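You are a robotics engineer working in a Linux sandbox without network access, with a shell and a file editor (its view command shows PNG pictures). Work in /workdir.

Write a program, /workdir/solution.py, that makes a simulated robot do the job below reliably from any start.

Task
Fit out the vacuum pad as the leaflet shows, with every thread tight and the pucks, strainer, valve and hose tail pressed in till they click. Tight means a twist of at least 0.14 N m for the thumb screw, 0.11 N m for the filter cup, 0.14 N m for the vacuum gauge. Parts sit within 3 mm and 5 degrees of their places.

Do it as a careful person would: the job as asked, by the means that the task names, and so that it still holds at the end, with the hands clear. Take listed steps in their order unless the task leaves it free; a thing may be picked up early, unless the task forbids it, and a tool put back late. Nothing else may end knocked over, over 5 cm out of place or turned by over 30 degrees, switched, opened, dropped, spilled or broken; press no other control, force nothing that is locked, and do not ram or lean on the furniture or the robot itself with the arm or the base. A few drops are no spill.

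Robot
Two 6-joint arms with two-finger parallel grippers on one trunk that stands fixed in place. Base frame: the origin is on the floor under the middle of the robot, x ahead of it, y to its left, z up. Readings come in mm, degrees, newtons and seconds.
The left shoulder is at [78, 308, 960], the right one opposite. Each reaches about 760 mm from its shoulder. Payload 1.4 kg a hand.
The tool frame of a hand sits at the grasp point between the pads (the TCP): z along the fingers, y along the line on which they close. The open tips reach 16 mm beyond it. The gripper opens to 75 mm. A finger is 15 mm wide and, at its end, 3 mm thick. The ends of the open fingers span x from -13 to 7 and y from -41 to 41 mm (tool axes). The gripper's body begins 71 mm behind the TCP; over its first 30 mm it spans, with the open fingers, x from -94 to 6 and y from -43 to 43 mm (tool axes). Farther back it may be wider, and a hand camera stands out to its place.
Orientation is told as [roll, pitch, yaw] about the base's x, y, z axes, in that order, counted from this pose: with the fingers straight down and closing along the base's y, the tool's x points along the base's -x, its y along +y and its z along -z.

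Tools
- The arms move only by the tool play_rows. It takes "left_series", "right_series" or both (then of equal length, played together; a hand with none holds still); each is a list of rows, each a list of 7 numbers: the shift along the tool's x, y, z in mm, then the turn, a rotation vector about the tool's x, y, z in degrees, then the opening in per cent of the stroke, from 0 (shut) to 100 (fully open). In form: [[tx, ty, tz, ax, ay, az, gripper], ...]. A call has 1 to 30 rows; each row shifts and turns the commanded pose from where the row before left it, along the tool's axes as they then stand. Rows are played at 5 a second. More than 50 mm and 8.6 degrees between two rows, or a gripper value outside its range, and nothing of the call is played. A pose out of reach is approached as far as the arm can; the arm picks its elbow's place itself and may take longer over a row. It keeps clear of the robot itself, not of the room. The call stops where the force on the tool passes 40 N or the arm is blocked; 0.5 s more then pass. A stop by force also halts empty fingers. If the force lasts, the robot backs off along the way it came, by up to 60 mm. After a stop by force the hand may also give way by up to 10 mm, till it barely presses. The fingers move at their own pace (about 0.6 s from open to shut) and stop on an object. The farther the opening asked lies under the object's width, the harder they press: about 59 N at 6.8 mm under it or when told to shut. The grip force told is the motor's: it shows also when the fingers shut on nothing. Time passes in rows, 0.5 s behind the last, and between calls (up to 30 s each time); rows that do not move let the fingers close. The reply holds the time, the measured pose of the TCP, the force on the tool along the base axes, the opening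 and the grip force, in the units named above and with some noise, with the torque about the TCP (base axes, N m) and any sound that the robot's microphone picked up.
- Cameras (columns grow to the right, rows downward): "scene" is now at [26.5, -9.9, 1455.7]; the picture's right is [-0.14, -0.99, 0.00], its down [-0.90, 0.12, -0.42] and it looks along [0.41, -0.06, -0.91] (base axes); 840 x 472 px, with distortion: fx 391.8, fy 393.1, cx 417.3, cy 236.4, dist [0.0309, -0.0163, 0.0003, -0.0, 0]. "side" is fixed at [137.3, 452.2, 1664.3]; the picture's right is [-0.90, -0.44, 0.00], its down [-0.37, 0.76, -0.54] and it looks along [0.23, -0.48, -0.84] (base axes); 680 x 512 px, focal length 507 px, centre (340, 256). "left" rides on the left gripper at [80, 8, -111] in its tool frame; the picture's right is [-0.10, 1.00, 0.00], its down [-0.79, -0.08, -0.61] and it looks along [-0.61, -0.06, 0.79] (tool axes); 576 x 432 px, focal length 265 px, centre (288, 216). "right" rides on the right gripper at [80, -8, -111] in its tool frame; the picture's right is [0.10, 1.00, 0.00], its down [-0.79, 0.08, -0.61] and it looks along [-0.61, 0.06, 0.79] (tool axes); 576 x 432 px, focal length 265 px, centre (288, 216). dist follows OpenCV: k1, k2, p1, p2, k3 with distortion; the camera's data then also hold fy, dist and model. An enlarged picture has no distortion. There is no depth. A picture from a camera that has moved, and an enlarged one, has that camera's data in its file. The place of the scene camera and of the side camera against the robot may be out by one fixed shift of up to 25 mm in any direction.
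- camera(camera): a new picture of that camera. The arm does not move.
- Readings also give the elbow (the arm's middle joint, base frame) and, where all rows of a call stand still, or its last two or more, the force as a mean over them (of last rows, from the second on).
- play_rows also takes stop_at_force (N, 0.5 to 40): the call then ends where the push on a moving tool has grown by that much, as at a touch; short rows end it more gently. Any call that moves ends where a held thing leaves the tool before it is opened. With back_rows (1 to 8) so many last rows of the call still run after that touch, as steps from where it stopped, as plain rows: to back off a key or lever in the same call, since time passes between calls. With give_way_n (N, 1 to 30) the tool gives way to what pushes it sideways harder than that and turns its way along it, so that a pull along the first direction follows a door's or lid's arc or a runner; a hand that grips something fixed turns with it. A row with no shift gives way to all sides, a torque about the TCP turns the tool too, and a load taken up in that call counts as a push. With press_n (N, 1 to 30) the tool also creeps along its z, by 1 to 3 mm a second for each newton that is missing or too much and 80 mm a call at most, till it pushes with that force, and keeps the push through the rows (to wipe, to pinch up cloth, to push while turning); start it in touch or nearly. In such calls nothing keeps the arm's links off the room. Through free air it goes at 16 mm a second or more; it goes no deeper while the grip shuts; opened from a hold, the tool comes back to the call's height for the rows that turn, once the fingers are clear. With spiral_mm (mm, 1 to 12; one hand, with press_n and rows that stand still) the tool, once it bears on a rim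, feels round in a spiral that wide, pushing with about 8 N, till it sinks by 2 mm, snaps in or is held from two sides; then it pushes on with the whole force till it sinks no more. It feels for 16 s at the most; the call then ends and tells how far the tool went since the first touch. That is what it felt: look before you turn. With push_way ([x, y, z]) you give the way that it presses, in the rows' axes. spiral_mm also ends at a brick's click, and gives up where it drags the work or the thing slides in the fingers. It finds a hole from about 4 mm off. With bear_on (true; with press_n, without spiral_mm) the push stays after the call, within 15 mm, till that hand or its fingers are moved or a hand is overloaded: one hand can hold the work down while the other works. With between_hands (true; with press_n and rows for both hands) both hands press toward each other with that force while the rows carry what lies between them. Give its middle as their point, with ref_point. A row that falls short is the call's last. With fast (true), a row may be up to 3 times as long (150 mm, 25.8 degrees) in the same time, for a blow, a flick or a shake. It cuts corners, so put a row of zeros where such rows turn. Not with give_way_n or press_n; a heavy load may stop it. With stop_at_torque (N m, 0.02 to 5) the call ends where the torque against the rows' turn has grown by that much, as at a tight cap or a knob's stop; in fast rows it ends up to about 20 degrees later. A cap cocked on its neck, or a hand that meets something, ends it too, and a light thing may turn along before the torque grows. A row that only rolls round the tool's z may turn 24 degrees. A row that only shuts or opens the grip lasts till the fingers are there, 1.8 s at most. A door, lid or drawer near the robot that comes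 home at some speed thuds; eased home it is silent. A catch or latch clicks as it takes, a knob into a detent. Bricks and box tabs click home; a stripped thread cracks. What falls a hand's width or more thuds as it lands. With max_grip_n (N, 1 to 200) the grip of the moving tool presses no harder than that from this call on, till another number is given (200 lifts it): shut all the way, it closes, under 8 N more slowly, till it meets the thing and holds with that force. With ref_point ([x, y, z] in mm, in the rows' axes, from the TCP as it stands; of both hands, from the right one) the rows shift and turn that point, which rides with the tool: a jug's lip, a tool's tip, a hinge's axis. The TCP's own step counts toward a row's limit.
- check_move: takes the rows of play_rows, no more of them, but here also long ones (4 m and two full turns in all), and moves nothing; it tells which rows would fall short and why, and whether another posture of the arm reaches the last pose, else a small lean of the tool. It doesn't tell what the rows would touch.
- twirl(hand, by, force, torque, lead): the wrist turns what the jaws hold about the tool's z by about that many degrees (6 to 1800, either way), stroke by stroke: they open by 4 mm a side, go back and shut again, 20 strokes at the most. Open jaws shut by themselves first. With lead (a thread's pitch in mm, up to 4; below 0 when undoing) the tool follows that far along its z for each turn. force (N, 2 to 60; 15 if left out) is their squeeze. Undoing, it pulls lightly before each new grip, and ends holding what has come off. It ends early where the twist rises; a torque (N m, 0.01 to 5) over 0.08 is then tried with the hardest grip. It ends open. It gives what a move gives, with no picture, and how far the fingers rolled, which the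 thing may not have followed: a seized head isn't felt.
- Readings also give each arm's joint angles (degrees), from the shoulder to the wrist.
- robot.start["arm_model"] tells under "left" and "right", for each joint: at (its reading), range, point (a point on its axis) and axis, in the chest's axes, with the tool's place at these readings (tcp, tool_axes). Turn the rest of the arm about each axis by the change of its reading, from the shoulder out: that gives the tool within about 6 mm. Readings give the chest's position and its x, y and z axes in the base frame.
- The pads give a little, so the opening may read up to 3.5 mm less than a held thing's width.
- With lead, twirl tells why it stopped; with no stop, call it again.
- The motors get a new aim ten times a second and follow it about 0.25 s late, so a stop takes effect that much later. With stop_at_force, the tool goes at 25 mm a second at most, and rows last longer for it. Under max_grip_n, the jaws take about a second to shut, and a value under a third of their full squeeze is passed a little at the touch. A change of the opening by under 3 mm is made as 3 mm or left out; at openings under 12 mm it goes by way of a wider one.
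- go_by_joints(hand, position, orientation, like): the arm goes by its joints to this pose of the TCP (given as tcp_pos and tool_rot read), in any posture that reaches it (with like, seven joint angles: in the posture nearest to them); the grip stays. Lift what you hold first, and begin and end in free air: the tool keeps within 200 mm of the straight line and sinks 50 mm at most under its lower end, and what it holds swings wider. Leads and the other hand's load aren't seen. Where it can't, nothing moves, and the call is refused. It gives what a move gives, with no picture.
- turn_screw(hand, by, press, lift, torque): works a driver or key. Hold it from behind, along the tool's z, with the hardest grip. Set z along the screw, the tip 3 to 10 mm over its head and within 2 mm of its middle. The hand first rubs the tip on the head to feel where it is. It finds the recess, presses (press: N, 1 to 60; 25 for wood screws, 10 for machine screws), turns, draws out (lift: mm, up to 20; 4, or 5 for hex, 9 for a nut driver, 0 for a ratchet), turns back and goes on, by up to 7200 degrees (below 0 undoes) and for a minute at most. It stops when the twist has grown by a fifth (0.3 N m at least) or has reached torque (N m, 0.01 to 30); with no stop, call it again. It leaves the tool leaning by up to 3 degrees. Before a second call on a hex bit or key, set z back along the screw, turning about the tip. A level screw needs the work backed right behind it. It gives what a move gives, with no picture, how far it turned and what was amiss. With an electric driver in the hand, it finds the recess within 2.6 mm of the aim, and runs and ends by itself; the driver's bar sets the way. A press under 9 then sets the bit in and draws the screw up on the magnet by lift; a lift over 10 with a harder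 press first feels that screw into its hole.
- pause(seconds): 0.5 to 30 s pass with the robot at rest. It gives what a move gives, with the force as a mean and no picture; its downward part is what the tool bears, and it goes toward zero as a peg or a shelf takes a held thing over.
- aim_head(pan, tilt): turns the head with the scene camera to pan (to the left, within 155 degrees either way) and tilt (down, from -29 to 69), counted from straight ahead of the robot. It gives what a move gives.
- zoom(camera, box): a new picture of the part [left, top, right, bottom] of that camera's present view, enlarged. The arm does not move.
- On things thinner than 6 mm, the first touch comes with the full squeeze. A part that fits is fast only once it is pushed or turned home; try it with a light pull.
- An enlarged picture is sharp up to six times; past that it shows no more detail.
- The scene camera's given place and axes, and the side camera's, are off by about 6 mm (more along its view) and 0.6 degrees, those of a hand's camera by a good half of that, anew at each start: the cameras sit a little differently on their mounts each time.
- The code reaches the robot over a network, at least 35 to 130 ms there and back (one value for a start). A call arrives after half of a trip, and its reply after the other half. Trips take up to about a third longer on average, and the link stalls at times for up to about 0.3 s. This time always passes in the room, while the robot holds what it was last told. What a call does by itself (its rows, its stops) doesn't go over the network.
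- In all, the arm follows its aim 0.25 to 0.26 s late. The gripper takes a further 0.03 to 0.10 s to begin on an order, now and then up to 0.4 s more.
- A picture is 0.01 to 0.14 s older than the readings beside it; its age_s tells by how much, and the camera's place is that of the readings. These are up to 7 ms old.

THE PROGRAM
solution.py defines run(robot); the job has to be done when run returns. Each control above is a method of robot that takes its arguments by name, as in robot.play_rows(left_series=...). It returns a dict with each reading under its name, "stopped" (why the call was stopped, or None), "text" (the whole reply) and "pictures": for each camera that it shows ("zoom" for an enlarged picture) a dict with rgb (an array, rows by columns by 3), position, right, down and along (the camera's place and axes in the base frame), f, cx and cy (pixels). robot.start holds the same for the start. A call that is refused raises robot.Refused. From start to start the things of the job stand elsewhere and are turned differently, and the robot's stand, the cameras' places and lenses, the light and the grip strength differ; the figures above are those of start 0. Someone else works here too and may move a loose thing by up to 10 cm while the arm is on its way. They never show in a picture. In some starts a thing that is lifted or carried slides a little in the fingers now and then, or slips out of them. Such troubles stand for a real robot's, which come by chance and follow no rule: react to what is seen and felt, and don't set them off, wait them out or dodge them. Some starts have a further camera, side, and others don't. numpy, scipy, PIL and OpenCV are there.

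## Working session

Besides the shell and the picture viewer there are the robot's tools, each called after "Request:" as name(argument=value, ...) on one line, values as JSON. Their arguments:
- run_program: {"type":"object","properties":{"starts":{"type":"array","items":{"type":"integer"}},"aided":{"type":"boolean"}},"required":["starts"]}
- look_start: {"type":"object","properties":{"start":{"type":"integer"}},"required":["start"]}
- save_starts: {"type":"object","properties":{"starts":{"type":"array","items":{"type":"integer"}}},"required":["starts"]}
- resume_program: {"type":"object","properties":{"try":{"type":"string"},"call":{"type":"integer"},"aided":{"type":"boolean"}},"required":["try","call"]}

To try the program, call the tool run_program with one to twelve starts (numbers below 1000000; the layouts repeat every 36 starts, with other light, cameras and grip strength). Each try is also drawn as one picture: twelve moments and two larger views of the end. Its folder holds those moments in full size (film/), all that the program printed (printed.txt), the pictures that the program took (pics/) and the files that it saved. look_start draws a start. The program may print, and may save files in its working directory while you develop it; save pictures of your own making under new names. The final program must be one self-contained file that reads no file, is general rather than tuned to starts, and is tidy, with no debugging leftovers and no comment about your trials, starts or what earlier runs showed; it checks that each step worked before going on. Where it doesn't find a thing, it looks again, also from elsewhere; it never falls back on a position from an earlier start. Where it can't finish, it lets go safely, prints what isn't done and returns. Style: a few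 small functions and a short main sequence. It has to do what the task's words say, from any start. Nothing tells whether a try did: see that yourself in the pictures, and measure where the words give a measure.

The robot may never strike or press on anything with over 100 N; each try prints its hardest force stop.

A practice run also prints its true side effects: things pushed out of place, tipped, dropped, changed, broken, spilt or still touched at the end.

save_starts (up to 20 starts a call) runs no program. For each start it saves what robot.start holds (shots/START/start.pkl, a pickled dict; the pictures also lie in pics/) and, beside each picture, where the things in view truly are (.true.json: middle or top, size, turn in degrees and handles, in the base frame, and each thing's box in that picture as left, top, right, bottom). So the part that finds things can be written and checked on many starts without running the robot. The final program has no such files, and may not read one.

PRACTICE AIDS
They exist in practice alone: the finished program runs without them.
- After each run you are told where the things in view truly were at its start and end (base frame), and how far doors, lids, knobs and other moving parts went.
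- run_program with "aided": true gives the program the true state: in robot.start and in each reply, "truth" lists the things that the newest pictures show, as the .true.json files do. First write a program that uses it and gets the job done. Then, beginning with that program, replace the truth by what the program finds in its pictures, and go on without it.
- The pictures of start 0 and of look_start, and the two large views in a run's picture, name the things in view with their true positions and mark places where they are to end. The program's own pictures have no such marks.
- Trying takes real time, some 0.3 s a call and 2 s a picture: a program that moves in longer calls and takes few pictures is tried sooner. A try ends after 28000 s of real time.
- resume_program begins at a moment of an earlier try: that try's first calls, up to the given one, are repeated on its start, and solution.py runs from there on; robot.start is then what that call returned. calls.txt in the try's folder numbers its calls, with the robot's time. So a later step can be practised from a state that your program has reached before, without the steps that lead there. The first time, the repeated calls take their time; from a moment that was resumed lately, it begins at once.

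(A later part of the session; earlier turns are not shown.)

```bash
cd /workdir; cat src/g_bench.py src/i_main.py
```

```text
# ---------------------------------------------------------------- what the robot knows of the table

TABLE_EDGE = 200  # how far the table reaches from the middle of the boards toward the robot


class Bench:
    """The things on the table, in a frame that is tied to the head camera and levelled by the pad."""

    def __init__(self, robot):
        self.link, self.random = Link(robot), np.random.default_rng(0)
        self.hands = [Hand(self.link, name) for name in SIDES]
        self.pad, self.loose, self.fitted, self.doubted = None, [], [], []
        self.upset = False  # whether the table has to be surveyed anew
        self.failures = self.misses = 0  # how often the present step has failed, and how often by a missed grip

    def open(self, pan, tilt):
        """Find the pad, the boards, the leaflet and the parts with the head turned so."""
        for hand in self.hands:
            hand.park()
        self.link.call("aim_head", pan=pan, tilt=tilt)
        self.head = view_of(self.link.call("camera", camera="scene")["pictures"]["scene"])
        overview, view = self.photograph()
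        levelling = about(view.eye, swing(self.pad.T[:3, 2], Z))
        self.head.C = overview.C = view.C = levelling @ view.C
        self.pad.T = levelling @ self.pad.T
        self.table = self.pad.T[2, 3] - PAD_HEIGHT
        middle = self.pad.middle() * [1, 1, 0] + self.table * Z
        self.boards = [find_fixture(view, f"{name} board", middle - 285 * side * Y, [self.pad]) for name, side in SIDES.items()]
        self.homes = [board.T for board in self.boards]
        self.centre = np.mean(self.homes, 0)[:3, 3]
        self.leaflet = find_fixture(overview, "leaflet", self.centre + 185 * X, [self.pad])
        self.bounds = self.centre + [[40 - TABLE_EDGE, -520, -99], [300, 520, 99]]  # where a part is safe on the table
        self.view, self.overview = view, overview  # DEBUG
        self.find_parts(view)

    def things(self, *left_out):
        every = [self.pad, *self.boards, self.leaflet, *self.loose, *self.fitted]
        return [thing for thing in every if thing not in left_out and all(thing is not hand.held for hand in self.hands)]

    def relief(self, *left_out):
        return Relief(self.things(*left_out), self.table)

    def host(self, kind):
        return next(thing for thing in [self.pad, *self.fitted] if thing.kind == kind)

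    def move_work(self, move):
        """Move the pad with all that is fitted to it."""
        for thing in self.pad, *self.fitted:
            thing.T = move @ thing.T

    def photograph(self):
        """An overview and a sharp view of the table from the head camera; also finds the pad in them."""
        head = self.head

        def enlarged(pixel, width):
            return view_of(self.link.zoom("scene", np.array(pixel), width, head.size), head.C)

        overview = enlarged(head.centre, head.size[0])
        if self.pad is None:
            self.pad = Thing("pad", spot_pad(overview))
            self.corners = head.project(self.pad.middle() + list(itertools.product((-260, 400), (-560, 560), [-18])))
        low, high = np.maximum(self.corners.min(0), 0), np.minimum(self.corners.max(0), head.size)
        extent = head.size * head.focal / SHARP
        counts = np.ceil((high - low - 8) / (extent - 8)).astype(int)
        middles = itertools.product(*map(np.linspace, low + extent / 2, high - extent / 2, counts))
        view = stitch([enlarged(middle, extent[0]) for middle in middles], overview, SHARP)
        view.white = overview.white = plate_white(view, self.pad.T)
        if hasattr(self, "table"):
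            pad = follow_flat(view, self.pad, self.fitted)
        else:
            pad = refine(view, self.pad, (), 14, (0.5, 0.5, 2), 16, (10, 1))
            pad = refine(view, pad, (), 4, (0.2, 0.2, 0.5), 4, (10, 1))
        self.move_work(pad.T @ inv(self.pad.T))
        return overview, view

    def survey(self):
        """Bring the places of all things up to date with the head camera."""
        for hand in self.hands:
            hand.park(self.relief())
        _, view = self.photograph()
        for board in self.boards:
            board.T = follow_flat(view, board, [self.pad]).T
        ground, known, self.loose = [self.pad, *self.boards, *self.fitted], self.loose, []
        for thing in known:
            seen = locate(view, thing.kind, thing.T[None], 6, ground, (2, 2), 1, self.loose)
            if credit(seen, self.doubted) > PARTS[thing.kind].sure - 0.06:
                self.loose.append(thing if norm(seen.middle() - thing.middle()) < 4 else seen)
        self.find_parts(view)
        self.view = view  # DEBUG
        shot("survey", view, self.things(self.leaflet))  # DEBUG

    def find_parts(self, view, hidden=(), strictness=0):
        """Look in a view for the parts that are neither fitted nor known to lie somewhere."""
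        ground = [self.pad, *self.boards]
        relief = Relief(ground + self.fitted, self.table)
        points = view.on_level(np.mgrid[:view.size[0], :view.size[1]].T, self.table + 5) - self.centre
        free = (points[..., 0] > 5 - TABLE_EDGE) & (points[..., 0] < 330) & (abs(points[..., 1]) < 560)
        free &= ~cover(view, [self.leaflet, *hidden], 5) & (cv2.erode(view.rgb.max(2), np.ones((9, 9))) > 0)
        maps = clue_maps(view, view.scale(view.on_level(view.size / 2, self.table)))
        maps["whiter"] *= ~cover(view, [Thing("plate", self.pad.T)], 2)
        for kind, part in PARTS.items():
            for _ in range(part.count - sum(thing.kind == kind for thing in self.loose + self.fitted)):
                taken = self.loose + self.fitted
                clue = sum(maps[name] for name in part.clues) * (free & ~cover(view, taken, 2))
                thing = find_part(view, kind, clue, ground, relief, taken, self.doubted)
                if thing and thing.quality > strictness * part.sure:
                    self.loose.append(thing)
                    note("found", kind, thing.quality, thing.middle() - self.table * Z, angle_between(thing.T[:3, 2], Z))  # DEBUG

    def scout(self, kind):
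        """Look for a part all over the table with the hands' cameras."""
        self.loose = [thing for thing in self.loose if thing.kind != kind or thing.quality > PARTS[kind].sure]
        for y, x in itertools.product((-420, -220, 0, 220, 420), (-110, 100)):
            if any(thing.kind == kind for thing in self.loose):
                return
            point = self.centre + [x, y, 10]
            hand = self.nearest_hand(point)
            self.find_parts(self.visit(hand, point, 100), hand.fingers(), 1)
        raise Trouble(f"no {kind} is to be seen")

    def spots(self, relief, keep_out=0):
        """A few free, level places within easy reach, at least keep_out to the side of the pad's middle."""
        grid = np.mgrid[self.centre[0] - TABLE_EDGE + 60:560:20, -560:561:20, :1].reshape(3, -1).T
        disc = np.vstack([radius * SPINS[:, :3, 0] for radius in (0, 12, 24, 36)])
        heights = relief.under(grid[:, None] + disc)
        grid[:, 2] = heights[:, 0, 0]
        level = (heights[..., -1].max(1) - heights[..., 0].min(1) < 2) & (grid[:, 2] < self.table + PAD_HEIGHT + 2)
        grid = grid[level & (abs(grid[:, 1] - self.pad.middle()[1]) >= keep_out) & (abs(grid[:, 1] - self.centre[1]) < 520)]
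        chosen = []
        for aim in itertools.product((330, 430), (-430, -280, -130, 130, 280, 430), [0]):
            chosen += [norm((grid - aim)[:, :2], axis=1).argmin()] if len(grid) else []
        return grid[np.unique(chosen).astype(int)]

    def route(self, kind, goal, *left_out, keep_out=0):
        relief = self.relief(*left_out)
        return Route(self.hands, kind, goal, relief, self.spots(relief, keep_out))

    def nearest_hand(self, point):
        return min(self.hands, key=lambda hand: norm(point - arm_base(hand.side)))

    def outlooks(self, hand, point, distances, lean, relief):
        """Some tool poses from which the hand's camera sees the point."""
        random, n = self.random, 6000
        leans = turn(random.uniform(-lean, lean, (n, 3)) * [1, 1, 0]) @ turn(Z, random.uniform(-180, 180, n))
        ahead = carry(hand.mount, random.uniform(*distances, (n, 1)) * unit(np.array([0, -0.3, 1])))
        poses = pose(point) @ leans @ pose(axes=DOWN) @ pose(-ahead)
        poses = poses[hand.reach(poses)[1] > 8][:800]
        return poses[relief.room(pose([10, 0, -25]) @ poses, hand_skin(75)) == len(Relief.MARGINS)]

    def tour(self, hand, point, count, relief):
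        """Outlooks on a point that are as unlike each other as may be, in a handy order."""
        poses = self.outlooks(hand, point, (190, 270), 32, relief)
        if len(poses) < count:
            return poses
        q = hand.reach(poses)[0] * [2, 1, 1, 1, 1.5, 0.6]
        chosen = [abs(hand.reach(poses)[0] - hand.joints()).max(1).argmin()]
        while len(chosen) < count:
            chosen.append(np.min([norm(q - q[k], axis=1) for k in chosen], 0).argmax())
        for k in range(1, count):
            chosen[k:] = sorted(chosen[k:], key=lambda other: abs(q[other] - q[chosen[k - 1]]).max())
        return poses[chosen]

    def calibrate(self, hand, board):
        """Learn the arm's errors from its camera's views of the pad and of the board on its side."""
        relief = Relief(self.things(), self.table + 85)
        for _ in range(3):
            hand.forget()
            misses = []
            for fixture, count in (self.pad, 8), (board, 3):
                for target in self.tour(hand, fixture.middle() + 15 * Z, count, relief):
                    hand.travel(target, relief)
                    view, seen = hand.look(), Thing(fixture.kind, fixture.T)
                    if len(hand.sightings) < 4:
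                        view.white = plate_white(view, self.pad.T)
                        seen = search(view, seen, hand.fingers(), 55)
                    seen = refine(view, seen, hand.fingers(), 18, 3, 8, (10, 10))
                    misses.append(norm(seen.middle() - fixture.middle()))
                    if seen.quality > 0.6 and (len(hand.sightings) < 4 or misses[-1] < 12):
                        hand.learn(view, fixture.T @ inv(seen.T) @ view.C)
                        if fixture is self.pad:
                            hand.white = 350 * unit(plate_white(view, seen.T))
            note("calibrated", hand.name, np.array(misses), len(hand.sightings), hand.errors[12:18], (hand.lens.project(carry(hand.mount @ inv(hand.camera_mount()), FINGER_ENDS)) - [dark_peak(hand.lens, p) for p in hand.lens.project(FINGER_ENDS)]).ravel())  # DEBUG
            if len(hand.sightings) > 6 and np.median(misses[4:]) < 5:
                return hand.park(relief)
        raise Trouble(f"the {hand.name} hand's camera does not make out the pad")

    def use(self, hand):
        """Get the other arm out of the way."""
        for other in self.hands:
            if other is not hand and not other.parked:
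                other.park(self.relief())

    def visit(self, hand, point, radius):
        """A close view of what lies within a radius of a point, from as steeply above as the hand can get."""
        relief = self.relief()
        poses = self.outlooks(hand, point, 150 + radius + np.array([0, 40]), 55, relief)
        if not len(poses):
            raise Trouble(f"the place is out of the {hand.name} hand's sight")
        slant = angle_between((poses @ hand.mount)[:, :3, 3] - point, Z)
        way = abs(hand.reach(poses)[0] - hand.joints()).max(1) / (6 + 30 * self.failures)
        self.use(hand)
        hand.travel(poses[(abs(slant - 30).clip(4) + way).argmin()], relief, 60)
        return hand.look(point, radius + 28)

    def around(self, hand, thing):
        """What may hide a thing from the hand's camera."""
        near = [other for other in self.things(thing, self.leaflet)
                if norm(other.middle() - thing.middle()) < other.shape.radius + thing.shape.radius + 15]
        return hand.fingers() + near

    def confirm(self, thing, seen):
        """Take over the pose in which a loose part was seen, or give the part up as lost."""
        note(" seen", thing.kind, seen.quality, seen.shown / seen.shape.radius, seen.middle() - thing.middle(), angle_between(seen.T[:3, 2], Z))  # DEBUG
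        fitted = any(other.kind == seen.kind and norm(other.middle() - seen.middle()) < 8 for other in self.fitted)
        if fitted or not convincing(seen, min(0.02 * self.failures, 0.1)):
            self.loose.remove(thing)
            self.doubted.append(thing)
            raise Trouble(f"the {thing.kind} is not where it was")
        twins = seen.T @ turn(X, [0, 90] if "strip" in thing.kind else [0])
        thing.T, thing.quality = max(twins, key=lambda T: abs(T[:3, 2] @ thing.T[:3, 2])), seen.quality

    def inspect(self, hand, thing):
        """Make out from close by how a loose part lies."""
        view = self.visit(hand, thing.middle(), thing.shape.radius)
        seen = recognise(view, thing, self.around(hand, thing), self.relief(thing))
        shot("inspect", view, [seen], thing=thing, others=self.around(hand, thing), head=self.view)  # DEBUG
        self.confirm(thing, seen)

    def sight_held(self, hand, view):
        """Correct where the held part sits in the fingers, between which it may have turned or slid."""
        held, tool = hand.held, hand.pose()

        def located(pitches, play):
            poses = tool @ about(12 * Z, turn(Y, pitches)) @ hand.hold
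            return locate(view, held.kind, poses, 4, hand.fingers(), (1.5, 0.4, 1.5, 0.05, play, 0.2), 2, axes=tool[:3, :3])

        kept, turned = located([0], 0.6), located([0, 5, -5, 10, -10, 17, -17, 25, -25, 34, -34, 44, -44], 5)
        seen = turned if turned.quality > kept.quality + 0.04 + norm(gap(kept.T, turned.T)[3:]) / 700 else kept
        note(" held", seen.quality, gap(hand.hold, inv(tool) @ seen.T))  # DEBUG
        if seen.quality > 0.4:
            held.T, hand.hold = seen.T, inv(tool) @ seen.T

    def sight_work(self, hand, kind, point, half=80):
        """A view of a point of the work, in which its pad or manifold and any held part are located again."""
        view, host = hand.look(point, half), self.host(kind)
        others = hand.fingers() + [thing for thing in (*self.fitted, hand.held) if thing and thing is not host]
        for radius, least in (10, 0.55), (30, 0.62), (5, 0.45):
            seen = refine(view, host, others, radius, (0, 0, radius / 12), 0, (3, 3, 1.5, 0.3, 0.3, 0.7))
            note(" work", kind, seen.quality, gap(host.T, seen.T))  # DEBUG
            if seen.quality > least:
                self.move_work(seen.T @ inv(host.T))
                break
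        else:
            shot("lost work", view, [seen], others=others)  # DEBUG
            if not self.failures:
                raise Trouble(f"the {kind} is not where it was")
        if hand.held:
            self.sight_held(hand, view)
            shot("aim", view, [host, hand.held], others=others)  # DEBUG
        return view


# ---------------------------------------------------------------- the job

def leaflet_steps():
    """The seats in the leaflet's order."""
    return [
        Seat("manifold", "pad", (0, -109, -17), 0, slide_in, rest_home),
        *(Seat("screw", "manifold", (x, -36, 6), 14, peck_in, screw_home) for x in (40, -40)),
        *(Seat("puck", "pad", (x, y, 0), 9, peck_in, click_home) for x, y in PUCK_HOLES),
        Seat("strainer", "pad", (0, 0, 0), 9, peck_in, click_home),
        *(Seat("long strip", "pad", (0, 60 * way, 1.5), 0, lay_in, bed_home, yaw=90 - 90 * way) for way in (1, -1)),
        *(Seat("short strip", "pad", (75 * way, 0, 1.5), 0, lay_in, bed_home, yaw=-90 * way) for way in (1, -1)),
        Seat("fence", "pad", (114, 0, -17), 12, peck_in, press_home, yaw=90),
        Seat("cartridge", "manifold", (-28, 0, 30), 11, peck_in, press_home),
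        Seat("cup", "manifold", (-28, 0, 24), 30, peck_in, screw_home),
        Seat("gauge", "manifold", (22, 0, 26.2), 8.8, peck_in, screw_home),
        Seat("hose tail", "manifold", (-67, 0, 24), 11, peck_in, click_home),
        Seat("valve", "manifold", (66.5, 0, 24), 11, peck_in, click_home),
    ]


def fit_part(bench, seat):
    """Bring a part onto its seat, unless it is there already, and make it fast."""
    clear_away(bench, [thing for thing in bench.loose if thing.kind != seat.kind and not free_run(bench, thing, -12)])
    for thing in list(bench.loose):
        off = gap(seat.pose(bench) @ symmetries(seat.kind), thing.T)
        if thing.kind == seat.kind and not (seat.thing or seat.redo) and (abs(off) < [3, 3, seat.ready, 6, 6, 9]).all(1).any():
            adopt(bench, seat, thing)
    if seat.thing is None:
        seat.redo = False
        hand = fetch(bench, seat)
        bench.link.clicked = False
        seat.put(bench, hand, seat)
        adopt(bench, seat, let_go(hand))
        behold(bench, hand, seat)
    else:
        behold(bench, None, seat)
    seat.fasten(bench, seat)
    seat.thing.T = seat.thing.T if seat.kind == "manifold" else seat.pose(bench)
    seat.done, bench.link.clicked = True, False


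def review(bench, seats):
    """Look again at the strips and the fence, which only lie in their seats; what has come out counts as loose."""
    def askew(seat):
        return (abs(behold(bench, None, seat)) > [2.6, 2, 1.7, 2.5, 1.4, 1]).any()

    for seat in seats:
        if seat.done and seat.kind in ("long strip", "short strip", "fence"):
            with contextlib.suppress(Misfit):
                if askew(seat):
                    seat.fasten(bench, seat)
                    if askew(seat) and "strip" in seat.kind:
                        unseat(bench, seat, "does not lie right")
                seat.thing.T = seat.pose(bench)


def fit_all(bench, seats):
    """Fit the parts in their order, and again those that don't stay in place; returns the trouble that ends it, if any."""
    for _ in range(4):
        for seat in seats:
            if not seat.done: note("=====", seats.index(seat), seat.kind, bench.link.reply["time"])  # DEBUG
            trouble = None if seat.done else persist(bench, fit_part, seat)
            if trouble:
                return trouble
        note("===== review", bench.link.reply["time"])  # DEBUG
        trouble = persist(bench, review, seats, tries=3)
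        if all(seat.done for seat in seats):
            return None
    return trouble or "parts keep coming out of their seats"


def stand_back(bench):
    """Lay down what a hand still holds and get the hands clear."""
    for hand in bench.hands:
        if hand.held and abs(hand.reading("grip_width") - hand.width) < 4:
            lift(hand)
            set_down(bench, hand, bench.route(hand.held.kind, None, keep_out=200))
        elif not hand.parked:
            hand.width = min(hand.reading("grip_width"), 60)
            let_go(hand)
    for hand in bench.hands:
        hand.park(bench.relief())


def persist(bench, action, *arguments, tries=10):
    """Do something, looking anew and trying again after trouble; returns the last trouble if it can't be done."""
    bench.misses = 0
    for bench.failures in range(tries):
        try:
            if bench.upset:
                stand_back(bench)
                bench.survey()
            bench.upset = False
            return action(bench, *arguments)
        except (Trouble, ValueError, IndexError) as trouble:
            bench.upset, last = bench.upset or not isinstance(trouble, Misfit), trouble
            note("TROUBLE", trouble, bench.link.reply["time"])  # DEBUG
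            if not isinstance(trouble, Trouble): note(__import__("traceback").format_exc())  # DEBUG
    return last


def get_ready(robot):
    """Find the work, with the head turned further ways if need be, and tie both arms to it; None if that fails."""
    for pan, tilt in (0, 56), (0, 48), (20, 56), (-20, 56):
        bench = Bench(robot)
        try:
            bench.open(pan, tilt)
            for hand, board in zip(bench.hands, bench.boards):
                bench.calibrate(hand, board)
            return bench
        except Trouble as trouble:
            print(f"Looking again: {trouble}")


def run(robot):
    bench, seats = get_ready(robot), leaflet_steps()
    if bench is None:
        return print("Not done: the work could not be made out, so nothing is fitted")
    persist(bench, clear_way)
    persist(bench, draw_near, tries=3)
    sealed = [seat.kind for seat in seats].index("fence")
    trouble = fit_all(bench, seats[:sealed]) or fit_all(bench, seats)
    if trouble:
        print(f"Not done, because {trouble}:", ", ".join(seat.kind for seat in seats if not seat.done))
    persist(bench, stand_back, tries=3)
```

```bash
cd /workdir; sed -n 1,290p src/h_skills.py
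```

```text
# ---------------------------------------------------------------- taking and laying down

SQUEEZE = {"cup": 24, "cartridge": 30}  # newtons; all else takes the full grip
LEEWAY = 3  # by how much a grip may have turned out deeper than planned


def one_grip(hand):
    """The grip that a hand has on its part."""
    return Grips(inv(hand.hold)[None], np.array([hand.width]), np.zeros(1))


def shove(bench, thing, push):
    """Slide a part over the table with the shut fingers, in stretches so short that nothing heavy gives way."""
    hand, heading = push.hand, unit(push.shift)
    note("shove", thing.kind, hand.name, push.cost, push.shift, "tilt", angle_between(push.tool[:3, 2], -Z))  # DEBUG
    bench.use(hand)
    hand.travel(pose(HOVER * Z) @ push.tool, bench.relief(), 0)
    hand.line(pose(14 * Z) @ push.tool)
    hand.settle(push.tool, 2.5)
    for distance in np.arange(7, norm(push.shift) + 8, 10):
        hand.line(pose(distance * heading) @ push.tool, 3, push=0.5 * WEIGHTS.get(thing.kind, 0) * heading, rest=0)
        gone = (hand.pose() - push.tool)[:3, 3] @ heading
        note("  gone", distance, (hand.pose() - push.tool)[:3, 3], hand.reading("ft_force"))  # DEBUG
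        if gone < distance - 18:
            break
    thing.T = pose(max(gone - 7, 0) * heading) @ thing.T
    hand.line(pose(-4 * heading) @ hand.pose(), 4, rest=0)
    hand.line(pose(HOVER * Z) @ hand.pose(), 10)


def plan_grasp(bench, thing, route):
    """A grasp on a part; one that lies too awkwardly for that is shoved elsewhere instead."""
    grasp = route.grasp(thing, bench.relief(thing), bench.random)
    if grasp and grasp.effort + 5 * bench.misses < 15:
        return grasp
    push = route.push(thing, bench.relief(), bench.bounds, bench.random)
    note("awkward", grasp and grasp.effort, push and push.cost, route.prospects(thing, np.zeros((1, 3))))  # DEBUG
    if push and not (grasp and push.cost > grasp.effort + 5 * bench.misses):
        shove(bench, thing, push)
        bench.misses = 0
        raise Trouble(f"the {thing.kind} had to be shoved")
    if not grasp:
        raise Trouble(f"there is no way to take the {thing.kind}")
    return grasp


def take(bench, thing, route):
    """Pick up a loose part in a way that suits its route; returns the hand."""
    grasp = route.grasp(thing, bench.relief(thing), bench.random)
    bench.inspect(grasp.hand if grasp else bench.nearest_hand(thing.middle()), thing)
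    for _ in range(4):
        grasp = plan_grasp(bench, thing, route)
        hand, before = grasp.hand, thing.T
        note("take", thing.kind, hand.name, grasp.cost, grasp.effort, "tilt", angle_between(grasp.tool[:3, 2], -Z), grasp.width, grasp.opening)  # DEBUG
        bench.use(hand)
        hand.travel(hover(grasp.tool), bench.relief(), min(grasp.opening, 75))
        view = hand.look(thing.middle(), thing.shape.radius + 15)
        seen = locate(view, thing.kind, thing.T[None], 10, bench.around(hand, thing), (3, 3, 0.8, 1.5, 1.5, 3), 1)
        shot("hover", view, [seen], others=hand.fingers())  # DEBUG
        bench.confirm(thing, seen)
        tool = thing.T @ inv(before) @ grasp.tool
        if norm(gap(grasp.tool, tool)[:3]) < 5:
            break
    hand.line(hover(tool, 14))
    hand.settle(tool)
    missed = gap(tool, hand.pose())
    width = hand.grip(0, SQUEEZE.get(thing.kind, 200)) if norm(missed[:3]) < 4 else 0
    note(" grip", width, missed)  # DEBUG
    if not -4 < width - grasp.width < 2:
        hand.grip(min(grasp.opening, 75))
        hand.line(hover(tool))
        bench.misses += 1
        bench.doubted += [Thing(thing.kind, thing.T)] * (bench.misses > 1)
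        raise Trouble(f"the fingers missed the {thing.kind}")
    hand.held, hand.width, hand.source = thing, grasp.width, hand.pose()
    hand.hold = inv(tool @ step(missed * [1, 0, 1, 0, 1, 0])) @ thing.T
    lift(hand)
    if "strip" in thing.kind:
        tell_side(hand, (width + hand.reading("grip_width")) / 2)
    bench.sight_held(hand, hand.look(thing.middle(), thing.shape.radius + 10))
    return hand


def lift(hand):
    """Raise the held part, or leave it where it is if a thread holds it there."""
    here = hand.pose()
    hand.line(hover(here, 14), 7)
    note(" lifted", (hand.pose() - here)[2, 3], hand.reading("ft_force"))  # DEBUG
    if hand.held.threaded and (hand.pose() - here)[2, 3] < 4:
        hand.line(here, 7)
        raise Trouble(f"the {let_go(hand).kind} is stuck")
    hand.line(hover(here), 12)


def tell_side(hand, width):
    """A strip is a millimetre higher than wide, so the fingers' width tells which of its faces they hold."""
    note(" strip width", width, hand.width)  # DEBUG
    if abs(hand.hold[1, 1]) < 0.95 and abs(hand.hold[1, 2]) < 0.95:
        return
    hand.width = 13 if width > 11.15 else 12
    if (hand.width == 13) != (abs(hand.hold[1, 2]) > 0.7):
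        hand.hold = hand.hold @ turn(X, 90)
        hand.held.T = hand.pose() @ hand.hold


def let_go(hand):
    """Open the fingers a little and draw back."""
    here, thing = hand.pose(), hand.held
    hand.follow([here], rest=0)
    hand.held = None
    hand.grip(hand.width + 8)
    hand.line(hover(here, 12), 8, rest=0)
    hand.line(hover(here))
    return thing


def set_down(bench, hand, route):
    """Lay the held part on the spot from which its route goes on best."""
    costs, stop = route.by_stop(hand, one_grip(hand))
    tool, rest = stop(0) if np.isfinite(costs[0]) else (pose(2 * Z) @ hand.source, hand.source @ hand.hold)
    note("set down", costs[0], tool[:3, 3], "tilt", angle_between(tool[:3, 2], -Z), angle_between((tool @ hand.hold)[:3, 2], Z))  # DEBUG
    hand.travel(hover(tool), route.relief)
    hand.line(hover(tool, 8))
    hand.settle(tool)
    held, resting = (carry(T, hand.held.shape.corners)[:, 2].min() for T in (tool @ hand.hold, rest))
    hand.line(pose((resting - held) * Z) @ tool, 1.5)
    let_go(hand).T = rest


def fetch(bench, seat):
    """Get a part into a hand such that the hand can bring it to the seat; returns the hand."""
    kind = seat.kind
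    for _ in range(5):
        doubts = sum(thing.kind == kind for thing in bench.doubted[-3:])
        if (doubts == 3 and bench.failures % 2) or not any(thing.kind == kind for thing in bench.loose):
            bench.scout(kind)
        things = [thing for thing in bench.loose if thing.kind == kind]
        things = [thing for thing in things if norm(thing.middle() - seat.pose(bench)[:3, 3]) < 25 + thing.shape.radius / 2] or things
        if len(things) > 1:
            route = bench.route(kind, seat.goal(bench))
            grasps = [route.grasp(thing, bench.relief(thing), bench.random) for thing in things]
            things = [things[np.argmin([grasp.cost if grasp else np.inf for grasp in grasps])]]
        route = bench.route(kind, seat.goal(bench), things[0])
        hand = take(bench, things[0], route)
        straight = bench.route(kind, seat.goal(bench, LEEWAY)).straight(hand, one_grip(hand))[0][0]
        if straight < RESTAGE + 10 or straight < route.by_stop(hand, one_grip(hand))[0][0] + 3:
            return hand
        set_down(bench, hand, route)
    raise Trouble(f"no fitting grip on the {kind}")


# ---------------------------------------------------------------- fitting parts

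class Seat:
    """Where a part belongs on its host, the height at which it meets its opening, and how it is put and made fast."""

    def __init__(self, kind, host, place, entry, put, fasten, yaw=0):
        self.kind, self.host, self.T = kind, host, pose(place) @ turn(Z, yaw)
        self.entry, self.put, self.fasten = entry, put, fasten
        self.ready = {"screw": 8, "cup": 10, "fence": 20}.get(kind, entry - 1.5 if entry else 5)  # the most that it stands up once put
        self.thing, self.done, self.redo = None, False, False

    def pose(self, bench):
        return bench.host(self.host).T @ self.T

    def goal(self, bench, leeway=0):
        """The pose as far down as the fingers have to bring the part."""
        return self.pose(bench) @ pose(Z * (leeway + 2))


def take_aim(bench, hand, seat):
    bench.sight_work(hand, seat.host, seat.pose(bench)[:3, 3], max(80, SHAPES[seat.kind].radius + 20))


def arrive(bench, hand, seat, start):
    """Carry the held part to a start pose (in the seat's frame) and take aim there.

    Returns a function that gives the tool pose for any such pose, and one that tells the part's present one."""
    def tool_at(T):
        return seat.pose(bench) @ T @ spin @ inv(hand.hold)

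    for _ in range(3):
        goal, hold = seat.goal(bench, LEEWAY), hand.hold
        costs, tool = bench.route(seat.kind, goal).straight(hand, one_grip(hand))
        if np.isinf(costs[0]):
            raise Trouble(f"the {seat.kind} lies badly in the fingers")
        spin = inv(goal) @ tool(0) @ hand.hold
        note("arrive", seat.kind, costs[0], "tilt", angle_between(tool(0)[:3, 2], -Z))  # DEBUG
        hand.travel(pose(22 * Z) @ tool_at(start), bench.relief())
        hand.line(tool_at(start))
        take_aim(bench, hand, seat)
        if norm(gap(hold, hand.hold)[3:]) < 8:
            break
    return tool_at, lambda: gap(seat.pose(bench), hand.pose() @ hand.hold @ inv(spin))


def peck_in(bench, hand, seat):
    """Dip the part onto its opening, each time a little elsewhere, until it sinks in."""
    def dip(aim, *heights):
        hand.follow(tool_at(pose(np.outer(seat.entry + np.array(heights), Z)) @ aim))
        return offset()[:3] - seat.entry * Z

    landings = [-1.1, -1.1]
    for n in range(24):
        if n % 8 == 0:
            tool_at, offset = arrive(bench, hand, seat, pose((seat.entry + 12) * Z))
            centre = dip(np.eye(4), 13, 13, 10, 7, 4) * [-0.6, -0.6, 0]
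            note("  dry", offset())  # DEBUG
        if n % 4 == 0:
            take_aim(bench, hand, seat)
        skew = np.sin(2.1 * n) * min(1, n / 6) * (seat.kind == "fence")
        aim = pose(centre + carry(turn(Z, 137.5 * n), (0.55 + n // 8 * 0.25) * np.sqrt(n % 8) * X)) @ turn(Z, skew)
        rim = sorted(landings)[-2]
        landings.append(dip(aim, 10, 10, 7, 4, 1, -2, -5)[2])
        note("  peck", aim[:2, 3] - centre[:2], offset()[:3] - seat.entry * Z, hand.reading("ft_force")[2])  # DEBUG
        if landings[-1] < rim - 1.6 and dip(aim, -7, -9)[2] < rim - 3.4:
            break
    else:
        raise Trouble(f"the {seat.kind} does not find its hole")
    note("  sank", offset(), hand.reading("ft_force")[2])  # DEBUG
    hand.line(pose(-min(offset()[2] - 5, 25) * Z * (seat.kind == "cup")) @ hand.pose(), 3)
    stir(hand, (0, 2, 4, 5, 2, 0) if seat.fasten is screw_home else (0,))
    for aside in 2.5 * SPINS[np.arange(8) * 9 % 24, :3, 0]:
        if offset()[2] > seat.ready - 1.7 and seat.fasten is screw_home:
            dip(pose(aside) @ aim, *(offset()[2] - seat.entry + np.array([2.5, 2.5, 0, -3])))
            note("   jog", offset())  # DEBUG
    note("  down", offset(), hand.reading("ft_force")[2])  # DEBUG


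def stir(hand, radii):
    """Circle with the held part under a light push, so that it drops as deep as it will."""
    centre = hand.pose()
    for radius in radii:
        centre[2, 3] = hand.pose()[2, 3] - 1
        hand.follow(pose(radius * SPINS[::3 if radius else 12, :3, 0]) @ centre, -2.5 * Z, rest=0)
        note("   stir", hand.pose()[:3, 3] - centre[:3, 3], hand.reading("ft_force")[2])  # DEBUG


def slide_in(bench, hand, seat):
    """Set the manifold on the pad's board and slide its nipple into the plate."""
    tool_at, offset = arrive(bench, hand, seat, pose([0, -18, 14]))
    inward = seat.pose(bench)[:3, 1]
    for n in range(10):
        aside = 0.7 * (n // 2) * (-1) ** (n // 2)
        hand.settle(tool_at(pose([aside, -15, 1])))
        hand.line(tool_at(pose([aside, -15, 0])), push=-1.5 * Z)
        hand.line(tool_at(pose([aside, 0, 0])), 2, push=1.5 * inward - 1.5 * Z, rest=2)
        note("  slide", offset())  # DEBUG
        if offset()[1] > -8:
            hand.line(tool_at(pose(Y)), 2, push=4.5 * inward - 1.5 * Z, rest=3)
            note("  slide", offset())  # DEBUG
            return
    raise Trouble("the manifold's nipple does not find its hole")


def lay_in(bench, hand, seat):
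    """Dip a corner of the strip into the groove, slide it against an end and a side, and lay it flat."""
    tool_at, offset = arrive(bench, hand, seat, pose(20 * Z))
    axes, place = seat.pose(bench)[:3, :3], seat.pose(bench)[:3, 3]
    short, slope = (4, 3) if seat.kind == "long strip" else (5.5, 9)

    def stance(ways, x, y, z, roll=0, pitch=0):
        corner = SHAPES[seat.kind].corners.max(0) * ways * [1, 1, -1]
        return tool_at(pose([x, y, z] * ways) @ about(corner, turn(Y, ways[0] * pitch) @ turn(X, -ways[1] * roll)))

    def freedom(ways):
        tool, points = stance(ways, -short, -3, 1.5, 16, slope), hand_skin(hand.width)
        return min(hand.reach(tool)[1], 5, 1.5 * bench.relief().room(tool[None], points[points[:, 2] < -5])[0])

    def ease_to(push, *where):
        hand.line(stance(ways, *where), 1.5, 2, push=axes @ (push * ways * [1, 1, -1]), rest=2)
        note("  lay", where, np.append(offset()[:3] * ways, offset()[3:]), hand.reading("ft_force"))  # DEBUG
        return offset()[:3] * ways

    ways = np.where(np.array([(tool_at(np.eye(4))[:3, 3] - place) @ axes[:, 0], (arm_base(hand.side) - place) @ axes[:, 1], 1]) < 0, -1, 1)
    for attempt in range(4):
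        ways = max(ways, ways * [1, -1, 1], key=freedom)
        note("  ways", ways, freedom(ways), freedom(ways * [1, -1, 1]))  # DEBUG
        hand.settle(stance(ways, 0, 0, 19))
        take_aim(bench, hand, seat)
        hand.line(stance(ways, -short, -3, 19, 16, slope), 6, rest=0)
        hand.settle(stance(ways, -short, -3, 7, 16, slope))
        if ease_to((0, 0, 1), -short, -3, 1.5, 16, slope)[2] < 12 + 0.7 * slope and ease_to((2, 0, 1), 0.5, -3, 1.5, 16, slope)[0] < 5:
            ease_to((1.5, 0, 2), 0.5, -3, 1.5, 16)
            ease_to((0.5, 1.5, 2), 0.5, 0.5, 0.5, 16)
            ease_to((0, 1.5, 2.5), 0.5, 0.5, 0)
            for x, y in (-1, 0), (0, -1), (1, 0), (0, 1):
                ease_to((1.5 * x, 1.5 * y, 3), x, y, 0)
            if ease_to((0, 0, 4), 0, 0, 0)[2] < 2 + 0.5 * attempt:
                return
```

```bash
cd /workdir; sed -n 291,560p src/h_skills.py; cat dev/ex.py; cat build.py
```

```text
        hand.line(pose(18 * Z) @ hand.pose(), 5)
        ways[0] *= -1
    raise Trouble(f"the {seat.kind} does not go into the groove")


def adopt(bench, seat, thing):
    """Count a loose part as standing on the seat."""
    bench.loose.remove(thing)
    bench.fitted.append(thing)
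    seat.thing = thing


def unseat(bench, seat, reason):
    """Count the part on a seat as loose again, to be put anew."""
    bench.fitted.remove(seat.thing)
    bench.loose.append(seat.thing)
    seat.thing, seat.done, seat.redo = None, False, True
    raise Misfit(f"the {seat.kind} {reason}")


WEDGED = pose([[0, -1.4, 1.7], [0, 1.4, 1.7], [0, 0, 2.3]]) @ turn(X, [21, -21, 45])  # how a rolled strip jams in the groove


def seen_on_seat(view, kind, place, others):
    """A part as a view shows it on its seat, in which it may stand too high or askew."""
    if kind in ROUND:
        return locate(view, kind, place @ pose(np.outer(np.arange(0, 13, 2), Z)), 0.5, others, (0.4, 0.4, 4, 1.5, 1.5, 1))
    seen = locate(view, kind, place @ pose(np.outer([0, 5, 10] if kind == "fence" else [0], Z)), 3, others, (2, 1.5), 1)
    rolled = locate(view, kind, place @ WEDGED, 3, others, (2, 1.5), 2) if "strip" in kind else seen
    return rolled if rolled.quality > seen.quality + 0.05 else seen


def behold(bench, hand, seat):
    """Look whether the part stands on its seat, first from where the hand is, if any; returns how far it is off (mm, degrees)."""
    thing, kind = seat.thing, seat.kind
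    for again in False, True:
        if again or not hand or angle_between(carry(hand.pose(), hand.mount[:3, 3]) - thing.middle(), Z) > 50:
            hand = hand or bench.nearest_hand(thing.middle())
            bench.visit(hand, thing.middle(), thing.shape.radius)
        view = bench.sight_work(hand, seat.host, thing.middle(), max(70, thing.shape.radius + 20))
        seen = seen_on_seat(view, kind, seat.pose(bench), bench.around(hand, thing))
        off = gap(seat.pose(bench), seen.T)
        note("measure", kind, seen.quality, off)  # DEBUG
        shot("measure", view, [seen], others=bench.around(hand, thing), crop=(thing.middle(), thing.shape.radius + 20))  # DEBUG
        if seen.quality > (0.6 if "strip" in kind else 0.44) and norm(off[:2]) < 4.5 and off[2] < seat.ready:
            thing.T = seen.T
            return off if abs(off[3]) < 15 else unseat(bench, seat, "is wedged")
    bench.upset = kind not in ROUND
    unseat(bench, seat, "is not on its seat")


def fingertip(bench, points, relief, slant=30):
    """The best hand and tool poses to have the shut fingertips at these points, in one attitude; or None."""
    leans = turn(np.array(list(itertools.product(range(-slant, slant + 1, 10), repeat=2))) @ [X, Y])
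    attitude = (leans[:, None] @ SPINS).reshape(-1, 4, 4) @ pose(axes=DOWN)
    tips = carry(attitude, np.array([[6, 3, 16], [6, -3, 16], [-6, 3, 16], [-6, -3, 16]]))
    weights = np.exp(-tips[..., 2:] + tips[..., 2:].min(1, keepdims=True))
    lowest = (tips * weights).sum(1) / weights.sum(1) * [1, 1, 0] + tips[..., 2:].min(1) * Z
    tools = pose(np.array(points)[:, None] - lowest) @ attitude
    costs = np.array([sum(tool_costs(hand, pose(2 * Z) @ row, [0], relief) for row in tools) for hand in bench.hands])
    costs += 6 * np.array([[hand.parked] for hand in bench.hands]) + bench.random.uniform(0, 0.5, costs.shape)
    which, best = np.unravel_index(costs.argmin(), costs.shape)
    if not np.isfinite(costs.min()):
        raise Trouble("no way to get the fingertips there")
    return bench.hands[which], tools[:, best]


def poke(bench, seat, spots, force):
    """Press on spots (in the seat's frame), up to the force or to a click; returns by how much each lies higher."""
    place, before = seat.pose(bench), bench.pad.T
    hand, tools = fingertip(bench, carry(place, np.array(spots)), bench.relief(seat.thing))
    bench.use(hand)
    hand.travel(pose(35 * Z) @ tools[0], bench.relief(), 0)
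    take_aim(bench, hand, seat)
    rise, rises = np.clip(gap(seat.pose(bench), seat.thing.T)[2], 0, 12), []

    def press(push):
        hand.follow([pose((hand.pose() - tool)[2, 3] * Z) @ tool], -push * Z, rest=2)
        note("  poke", push, hand.reading("ft_force"), hand.pose()[:3, 3] - tool[:3, 3])  # DEBUG

    for tool in bench.pad.T @ inv(before) @ tools:
        hand.line(pose((rise + 22) * Z) @ tool, rest=0)
        hand.settle(pose((rise + 6) * Z) @ tool)
        hand.line(pose((rise - 3) * Z) @ tool, 1.5)
        for push in np.linspace(0, force, int(force / 4) + 1)[1:]:
            if not bench.link.clicked:
                press(push)
        press(4)
        rises.append((hand.pose() - tool)[2, 3])
        hand.line(pose((rise + 22) * Z) @ tool, rest=0)
    hand.line(pose(35 * Z) @ tool)
    hand.grip(50)
    note("stands", seat.kind, np.array(rises))  # DEBUG
    return np.array(rises)


def top_spots(seat):
    """Where to press on a part: its middle, or both ends of a long one."""
    length, _, top = seat.thing.shape.corners.max(0)
    return [(0, 0, top)] if seat.kind in ROUND else [(length - 15, 0, top), (15 - length, 0, top)]


def rest_home(bench, seat):
    off = gap(seat.pose(bench), seat.thing.T)
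    if norm(off[:3]) > 2.6 or norm(off[3:]) > 3:
        unseat(bench, seat, "does not lie right")


def click_home(bench, seat):
    for _ in range(3):
        if not bench.link.clicked:
            poke(bench, seat, top_spots(seat), 33)
    if not bench.link.clicked:
        unseat(bench, seat, "does not click home")


def press_home(bench, seat):
    for _ in range(2):
        if abs(poke(bench, seat, top_spots(seat), 20)).max() < 3.2:
            return
    unseat(bench, seat, "does not go down")


def bed_home(bench, seat):
    """Press on both ends of a strip, and tell their heights against the plate beside it."""
    for _ in range(2):
        first, plate, last = poke(bench, seat, np.insert(top_spots(seat), 1, (0, -20, -1.5), 0), 8)
        if max(first, last) - plate < 2.6:
            return
    unseat(bench, seat, "does not go down")


SLIP_GRIP = {"screw": 45, "gauge": 24, "cup": 24}  # newtons, at which the fingers slip before the thread suffers
TIGHT = 0.24  # N m, as read with the wrist's friction in it


def turning_range(bench, seat):
    """The hand that can turn a seated part the farthest in one stroke, and its tool poses for that stroke."""
    (height, width), best = ROUND[seat.kind][0], (0, None, None)
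    relief, top = bench.relief(seat.thing), seat.thing.shape.corners[:, 2].max()
    tools = seat.pose(bench) @ turn(Z, np.arange(0, -720, -10)) @ pose((top - 9 + 16) * Z, DOWN)
    for hand in bench.hands:
        q, margin = hand.reach(tools)
        fine = (margin > 3) & (hand.reach(hover(tools, 30))[1] > 1) & (relief.room(tools, hand_skin(width, width + 8)) > 1)
        for first in range(36):
            count = np.argmin(np.append(fine[first:first + 21], False))
            score = count + margin[first:first + count + 1].min().clip(0, 20) / 10 - 3 * hand.parked
            if count > 3 and score > best[0]:
                best = score, hand, tools[first:first + count]
    if best[1] is None:
        raise Trouble(f"no room to turn the {seat.kind}")
    return best[1:]


def stroke(hand, tools, push):
    """Turn through the tool poses bit by bit, until the part resists or the slipping fingers stray off it.

    Returns the index of the last pose, and the sign of tightness that showed: 0 for none, 1 for a clear one."""
    stride = 90 // hand.width
    for first in range(0, len(tools) - 1, stride):
        last = min(first + stride, len(tools) - 1)
        hand.follow(tools[last:first:-2][::-1], push, rest=0, fast=True)
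        resisted, strayed = hand.reading("ft_torque")[2] > TIGHT, norm(gap(tools[last], hand.pose())[:2]) > 6
        if resisted or strayed:
            return last, 1 if resisted else 0.5
    return last, 0


def twist(bench, seat, way, most):
    """Turn the part in (way 1) or out (way -1) by up to so many degrees; returns how far, whether it got tight, and the hand."""
    hand, tools = turning_range(bench, seat)
    hand.width, before = ROUND[seat.kind][0][1], bench.pad.T
    bench.use(hand)
    hand.travel(hover(tools[::way][0], 30), bench.relief(), hand.width + 9)
    rise = behold(bench, hand, seat)[2]
    tools = pose(rise / 2 * Z) @ bench.pad.T @ inv(before) @ tools[::way]
    hand.settle(tools[0])
    reached = tightness = turned = 0
    note("strokes", hand.name, len(tools), way)  # DEBUG
    while turned < most and tightness < 3:
        hand.play([hand.aim], [hand.width + 9])
        hand.follow(np.vstack([tools[reached::-2], tools[:1]]), fast=True)
        hand.grip(0, SLIP_GRIP[seat.kind] * (1 if way > 0 else 1.4))
        seat.thing.threaded = True
        reached, sign = stroke(hand, tools, -2.5 * Z * (way > 0))
        turned, tightness = turned + 10 * reached, tightness + sign if sign and way > 0 else 0
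        note("  stroke", bench.link.reply["time"], reached, hand.reading("grip_width"), gap(tools[reached], hand.pose()), hand.reading("ft_torque")[2], tightness)  # DEBUG
    let_go(hand)
    return turned, tightness >= 3, hand


def screw_home(bench, seat):
    """Turn the part in till it is tight, and out again if it got tight before it was down."""
    turned, tight, hand = twist(bench, seat, 1, 3200)
    if not tight:
        unseat(bench, seat, "does not get tight")
    if behold(bench, hand, seat)[2] > 2.2 and turned < 800:
        twist(bench, seat, -1, turned + 200)
        raise Trouble(f"the {seat.kind} got tight before it was down")


def free_run(bench, thing, margin):
    """How far the pad may be drawn toward the robot before it comes within a margin (mm) of a loose part."""
    runs = np.arange(0, 200, 5)
    points = carry(inv(bench.pad.T), carry(thing.T, thing.shape.skin) + runs[:, None, None] * X) - bench.pad.shape.middle
    met = (abs(points) < np.ptp(bench.pad.shape.corners, axis=0) / 2 + margin)[..., :2].all(-1).any(-1)
    return runs[met].min(initial=999)


def wanted_pull(bench):
    """How far the pad is to come toward the robot, so that the arms reach all of it; the table's edge sets a limit."""
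    pull = min(bench.pad.T[0, 3] - 360, carry(bench.pad.T, bench.pad.shape.corners)[:, 0].min() - bench.bounds[0, 0] + 85)
    return pull if pull > 20 else 0


def clear_away(bench, things):
    for thing in things:
        route = bench.route(thing.kind, None, thing, keep_out=200)
        set_down(bench, take(bench, thing, route), route)


def clear_way(bench):
    """Move the parts that lie before the pad, or in the gaps beside it, to free spots."""
    pull, near = wanted_pull(bench), [thing for thing in bench.loose if thing.middle()[0] < bench.pad.middle()[0] + 20]
    clear_away(bench, [thing for thing in near if pull and free_run(bench, thing, 8) < pull + 10])


def draw_near(bench):
    """Pull the pad by its rim toward the robot."""
    pull = min(wanted_pull(bench), *(free_run(bench, thing, -4) - 10 for thing in bench.loose))
    if pull < 20:
        return
    rims = bench.pad.T @ pose([[-85.5, -25, 0], [85.5, -25, 0], [7, -70.7, 0], [7, 70.7, 0]]) @ turn(Z, [90, 90, 0, 0])
    tools = rims[rims[:, 0, 3].argmin()] @ HALF_TURNS[:2, None] @ turn(Y, np.arange(-20, 21, 10)) @ pose(12.5 * Z, DOWN)
    tools, relief = tools.reshape(-1, 4, 4), bench.relief()
    costs = np.array([tool_costs(hand, pose(8 * Z) @ tools, [17], relief) for hand in bench.hands])
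    which, best = np.unravel_index(costs.argmin(), costs.shape)
    hand, grip = bench.hands[which], inv(bench.pad.T) @ tools[best]
    bench.use(hand)
    hand.travel(hover(tools[best], 25), relief, 17)
    bench.sight_work(hand, "pad", tools[best][:3, 3], 100)
    hand.settle(hover(bench.pad.T @ grip, 7))
    hand.line(bench.pad.T @ grip, 2, push=-2 * Z)
    width, here = hand.grip(0, 40), hand.pose()
    if width > 4:
        hand.line(pose(-pull * X) @ here, 6, push=-10 * X)
    note("drag", pull, width, hand.pose()[:3, 3] - here[:3, 3])  # DEBUG
    bench.move_work(pose((hand.pose()[:3, 3] - here[:3, 3]) * [1, 1, 0]))
    hand.width = 9
    let_go(hand)
    bench.survey()
    if wanted_pull(bench) > 30:
        raise Trouble("the pad did not come near enough")



import sys,time,os,traceback,copy; sys.path.insert(0,'/workdir/dev')
import lib
from lib import *
from dbg import *
np.set_printoptions(precision=1,suppress=True,linewidth=200)
def start_no(): return int(os.getcwd().split('start')[-1].split('_')[0])
NS=[0]
def slim(v):
    v=copy.copy(v); v.rgb=v.rgb.astype(np.float16); return v
def true_note(kind):
    t=TRUTH[0]
    if not t: return
    t=t['things'] if isinstance(t,dict) else t
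    pad=[x for x in t if x['name']=='vacuum pad']
    if not pad: return
    P=pose(pad[0]['centre'])@turn(Z,pad[0]['yaw']+90)@pose([-14,48,19])
    for x in t:
        p=carry(inv(P),np.array(x['centre']))
        if all(w in x['name'] for w in kind.split()) and abs(p[0]-14)<125 and abs(p[1]+48)<140: note('   TRUE',kind,p,x['yaw']-pad[0]['yaw'],x['tilt'])
def _shot(label,view,things,others=(),crop=None,thing=None,head=None):
    if label=='measure' and things[-1].kind!='puck': true_note(things[-1].kind)
    NS[0]+=1; os.makedirs('sh',exist_ok=True); name='sh/%03d_%s'%(NS[0],label.replace(' ','_')); note('   #%d'%NS[0],label)
    cv2.imwrite(name+'.jpg',overlay(view,things,others,crop=crop,up=1 if crop is None else 400)[...,::-1])
    if label!='survey': pickle.dump(dict(view=slim(view),things=[(t.kind,t.T) for t in things],others=[(t.kind,t.T,[k for k in FINGERS if FINGERS[k] is t.shape]) for t in others],thing=thing and (thing.kind,thing.T)),open(name+'.pkl','wb'))
def load_shot(f):
    d=pickle.load(open(f,'rb')); v=d['view']; v.rgb=v.rgb.astype(np.float32)
    return v,[Thing(*t) for t in d['things']],[Thing(k,T,FINGERS[w[0]] if w else None) for k,T,w in d['others']],d['thing'] and Thing(*d['thing'])
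def safe(f):
    def run(robot):
        LOG[0]=open('log.txt','w'); SHOT[0]=_shot; t0=time.process_time()
        try: f(Log(robot,False))
        except Exception as e:
            m=('ERR',repr(e),[(x.lineno,x.name) for x in traceback.extract_tb(e.__traceback__)[1:]]); print(*m); note(*m)
        print('cpu',round(time.process_time()-t0))
    return run
def dump(b,path):
    R=b.link.robot; b.link.robot=None; vs=b.view,b.overview; b.view,b.overview=map(slim,vs)
    pickle.dump(b,open(path,'wb')); b.link.robot=R; b.view,b.overview=vs
    if R: note('checkpoint',path,'call',R.n)
def undump(path,robot=None):
    b=pickle.load(open(path,'rb'))
    for v in b.view,b.overview: v.rgb=v.rgb.astype(np.float32)
    for t in b.things(): t.shape=SHAPES[t.kind]
    b.__dict__.setdefault('doubted',[]); b.failures=b.misses=0; b.bounds=b.centre+[[40-TABLE_EDGE,-520,-99],[300,520,99]]
    for t in b.things(): t.__dict__.setdefault('threaded',False)
    b.link.robot=robot
    if robot and 'left_tcp_pos' in robot.start: b.link.reply=robot.start
    return b
def begin(robot):
    b=get_ready(robot); shot('survey',b.view,b.things(b.leaflet)); return b
def prepare(b):
    note('===== clear'); r=persist(b,clear_way); note('===== draw'); print('prep',r,persist(b,draw_near,tries=3),round(b.link.reply['time']),end='; ')
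def jobs(b,which=None,tries=6,stop=False):
    if not hasattr(b,'seats'): b.seats=leaflet_steps()
    for k,seat in enumerate(b.seats):
        if which is not None and k not in which: continue
        t=b.link.reply['time']; note('=====',k,seat.kind,t); r=persist(b,fit_part,seat,tries=tries); print(k,seat.kind[:5],'FAIL %s'%r if r else 'ok',b.failures or '',round(b.link.reply['time']-t),end='; ')
        if r and (stop or k==0): return
def grab(b,kind,key=lambda t:t.middle()[0]):
    t=b.link.reply['time']; note('===== grab',kind,t)
    r=persist(b,lambda b: clear_away(b,[max((x for x in b.loose if x.kind==kind),key=key)]),tries=6); print('grab',kind,r or 'ok',b.failures,round(b.link.reply['time']-t),end='; ')
def whole(b,seats=None):
    b.seats=seats=seats or leaflet_steps()
    r=fit_all(b,seats[:12]) or fit_all(b,seats)
    print('RESULT',r,[s.kind for s in seats if not s.done],round(b.link.reply['time']),end='; ')
    persist(b,stand_back,tries=3)
def watch(log,names=('peck_in','let_go','poke','lift')):
    """after the calls made by these functions, look whether strips or pad have jumped"""
    last=[None]; inner=log.r
    class W:
        start=inner.start; Refused=inner.Refused
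        def __getattr__(s,n):
            def f(**k):
                r=getattr(inner,n)(**k)
                st=[(x.name,x.lineno) for x in traceback.extract_stack() if x.filename.endswith('lib.py')]
                if log.on and (n=='go_by_joints' or n=='play_rows' and any(a in names for a,_ in st)):
                    t=inner.camera(camera='scene')['truth']; t=t['things'] if isinstance(t,dict) else t
                    now=np.array([[*x['centre'],x['tilt']] for x in t if 'strip' in x['name'] or x['name']=='vacuum pad'],float)
                    if last[0] is not None and now.shape==last[0].shape and abs(now-last[0]).max()>1.5:
                        note('JOLT',r['time'],st[-6:-2],(now-last[0]).astype(int).tolist(),r['right_ft_force'])
                    last[0]=now
                return r
            return f
    log.r=W(); log.on=False

def strips_truth(b,label):
    t=b.link.robot.camera(camera='scene')['truth']; t=t['things'] if isinstance(t,dict) else t
    pad=[x for x in t if x['name']=='vacuum pad'][0]; P=pose(pad['centre'])@turn(Z,pad['yaw']+90)@pose([-14,48,19])
    out=[(carry(inv(P),np.array(x['centre'])).round(0).tolist(),x['tilt']) for x in t if 'strip' in x['name']]
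    note('TRUTH',label,out); print(label,[o[0][2] for o in out],end='; ')
def nudge(b,seat,way,dist):
    place=seat.pose(b); hand,tools=fingertip(b,carry(place,np.array([[20,-11*way,3.5],[20,(dist-9)*way,3.5]])),b.relief(seat.thing),10)
    b.use(hand); hand.travel(pose(35*Z)@tools[0],b.relief(),0); hand.settle(tools[0]); hand.line(tools[1],2,rest=2); note('nudged',hand.reading('ft_force')); hand.line(pose(40*Z)@hand.pose(),5); hand.grip(50)
def spill(b,seat,where):
    thing=seat.thing; b.fitted.remove(thing); b.loose.append(thing)
    try:
        hand=take(b,thing,b.route(seat.kind,seat.goal(b),thing))
        hand.line(b.pad.T@where@inv(b.pad.T)@hover(hand.source,45),10); hand.line(b.pad.T@where@inv(b.pad.T)@hover(hand.source,17),10); let_go(hand)
    finally:
        if thing in b.loose: b.loose.remove(thing)
        b.fitted.append(thing); thing.T=seat.pose(b)
def sabotage(b,label,f,*a):
    note('===== sabotage',label); t=b.link.reply['time']
    try: f(b,*a)
    except Trouble as e: print('sab failed',e,end='; '); note('sab failed',e); b.upset=True
    persist(b,stand_back,tries=2); strips_truth(b,label); r=fit_all(b,b.seats); persist(b,stand_back,tries=2); strips_truth(b,'-> %s %d'%(r,b.link.reply['time']-t))
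import glob,sys,re
src=''.join(open(f).read() for f in sorted(glob.glob('/workdir/src/*.py')))
open('/workdir/dev/lib.py','w').write(src)
final=re.sub(r'\n{4,}','\n\n\n',''.join(l for l in src.splitlines(True) if '# DEBUG' not in l))
open('/workdir/dev/final.py','w').write(final)
```

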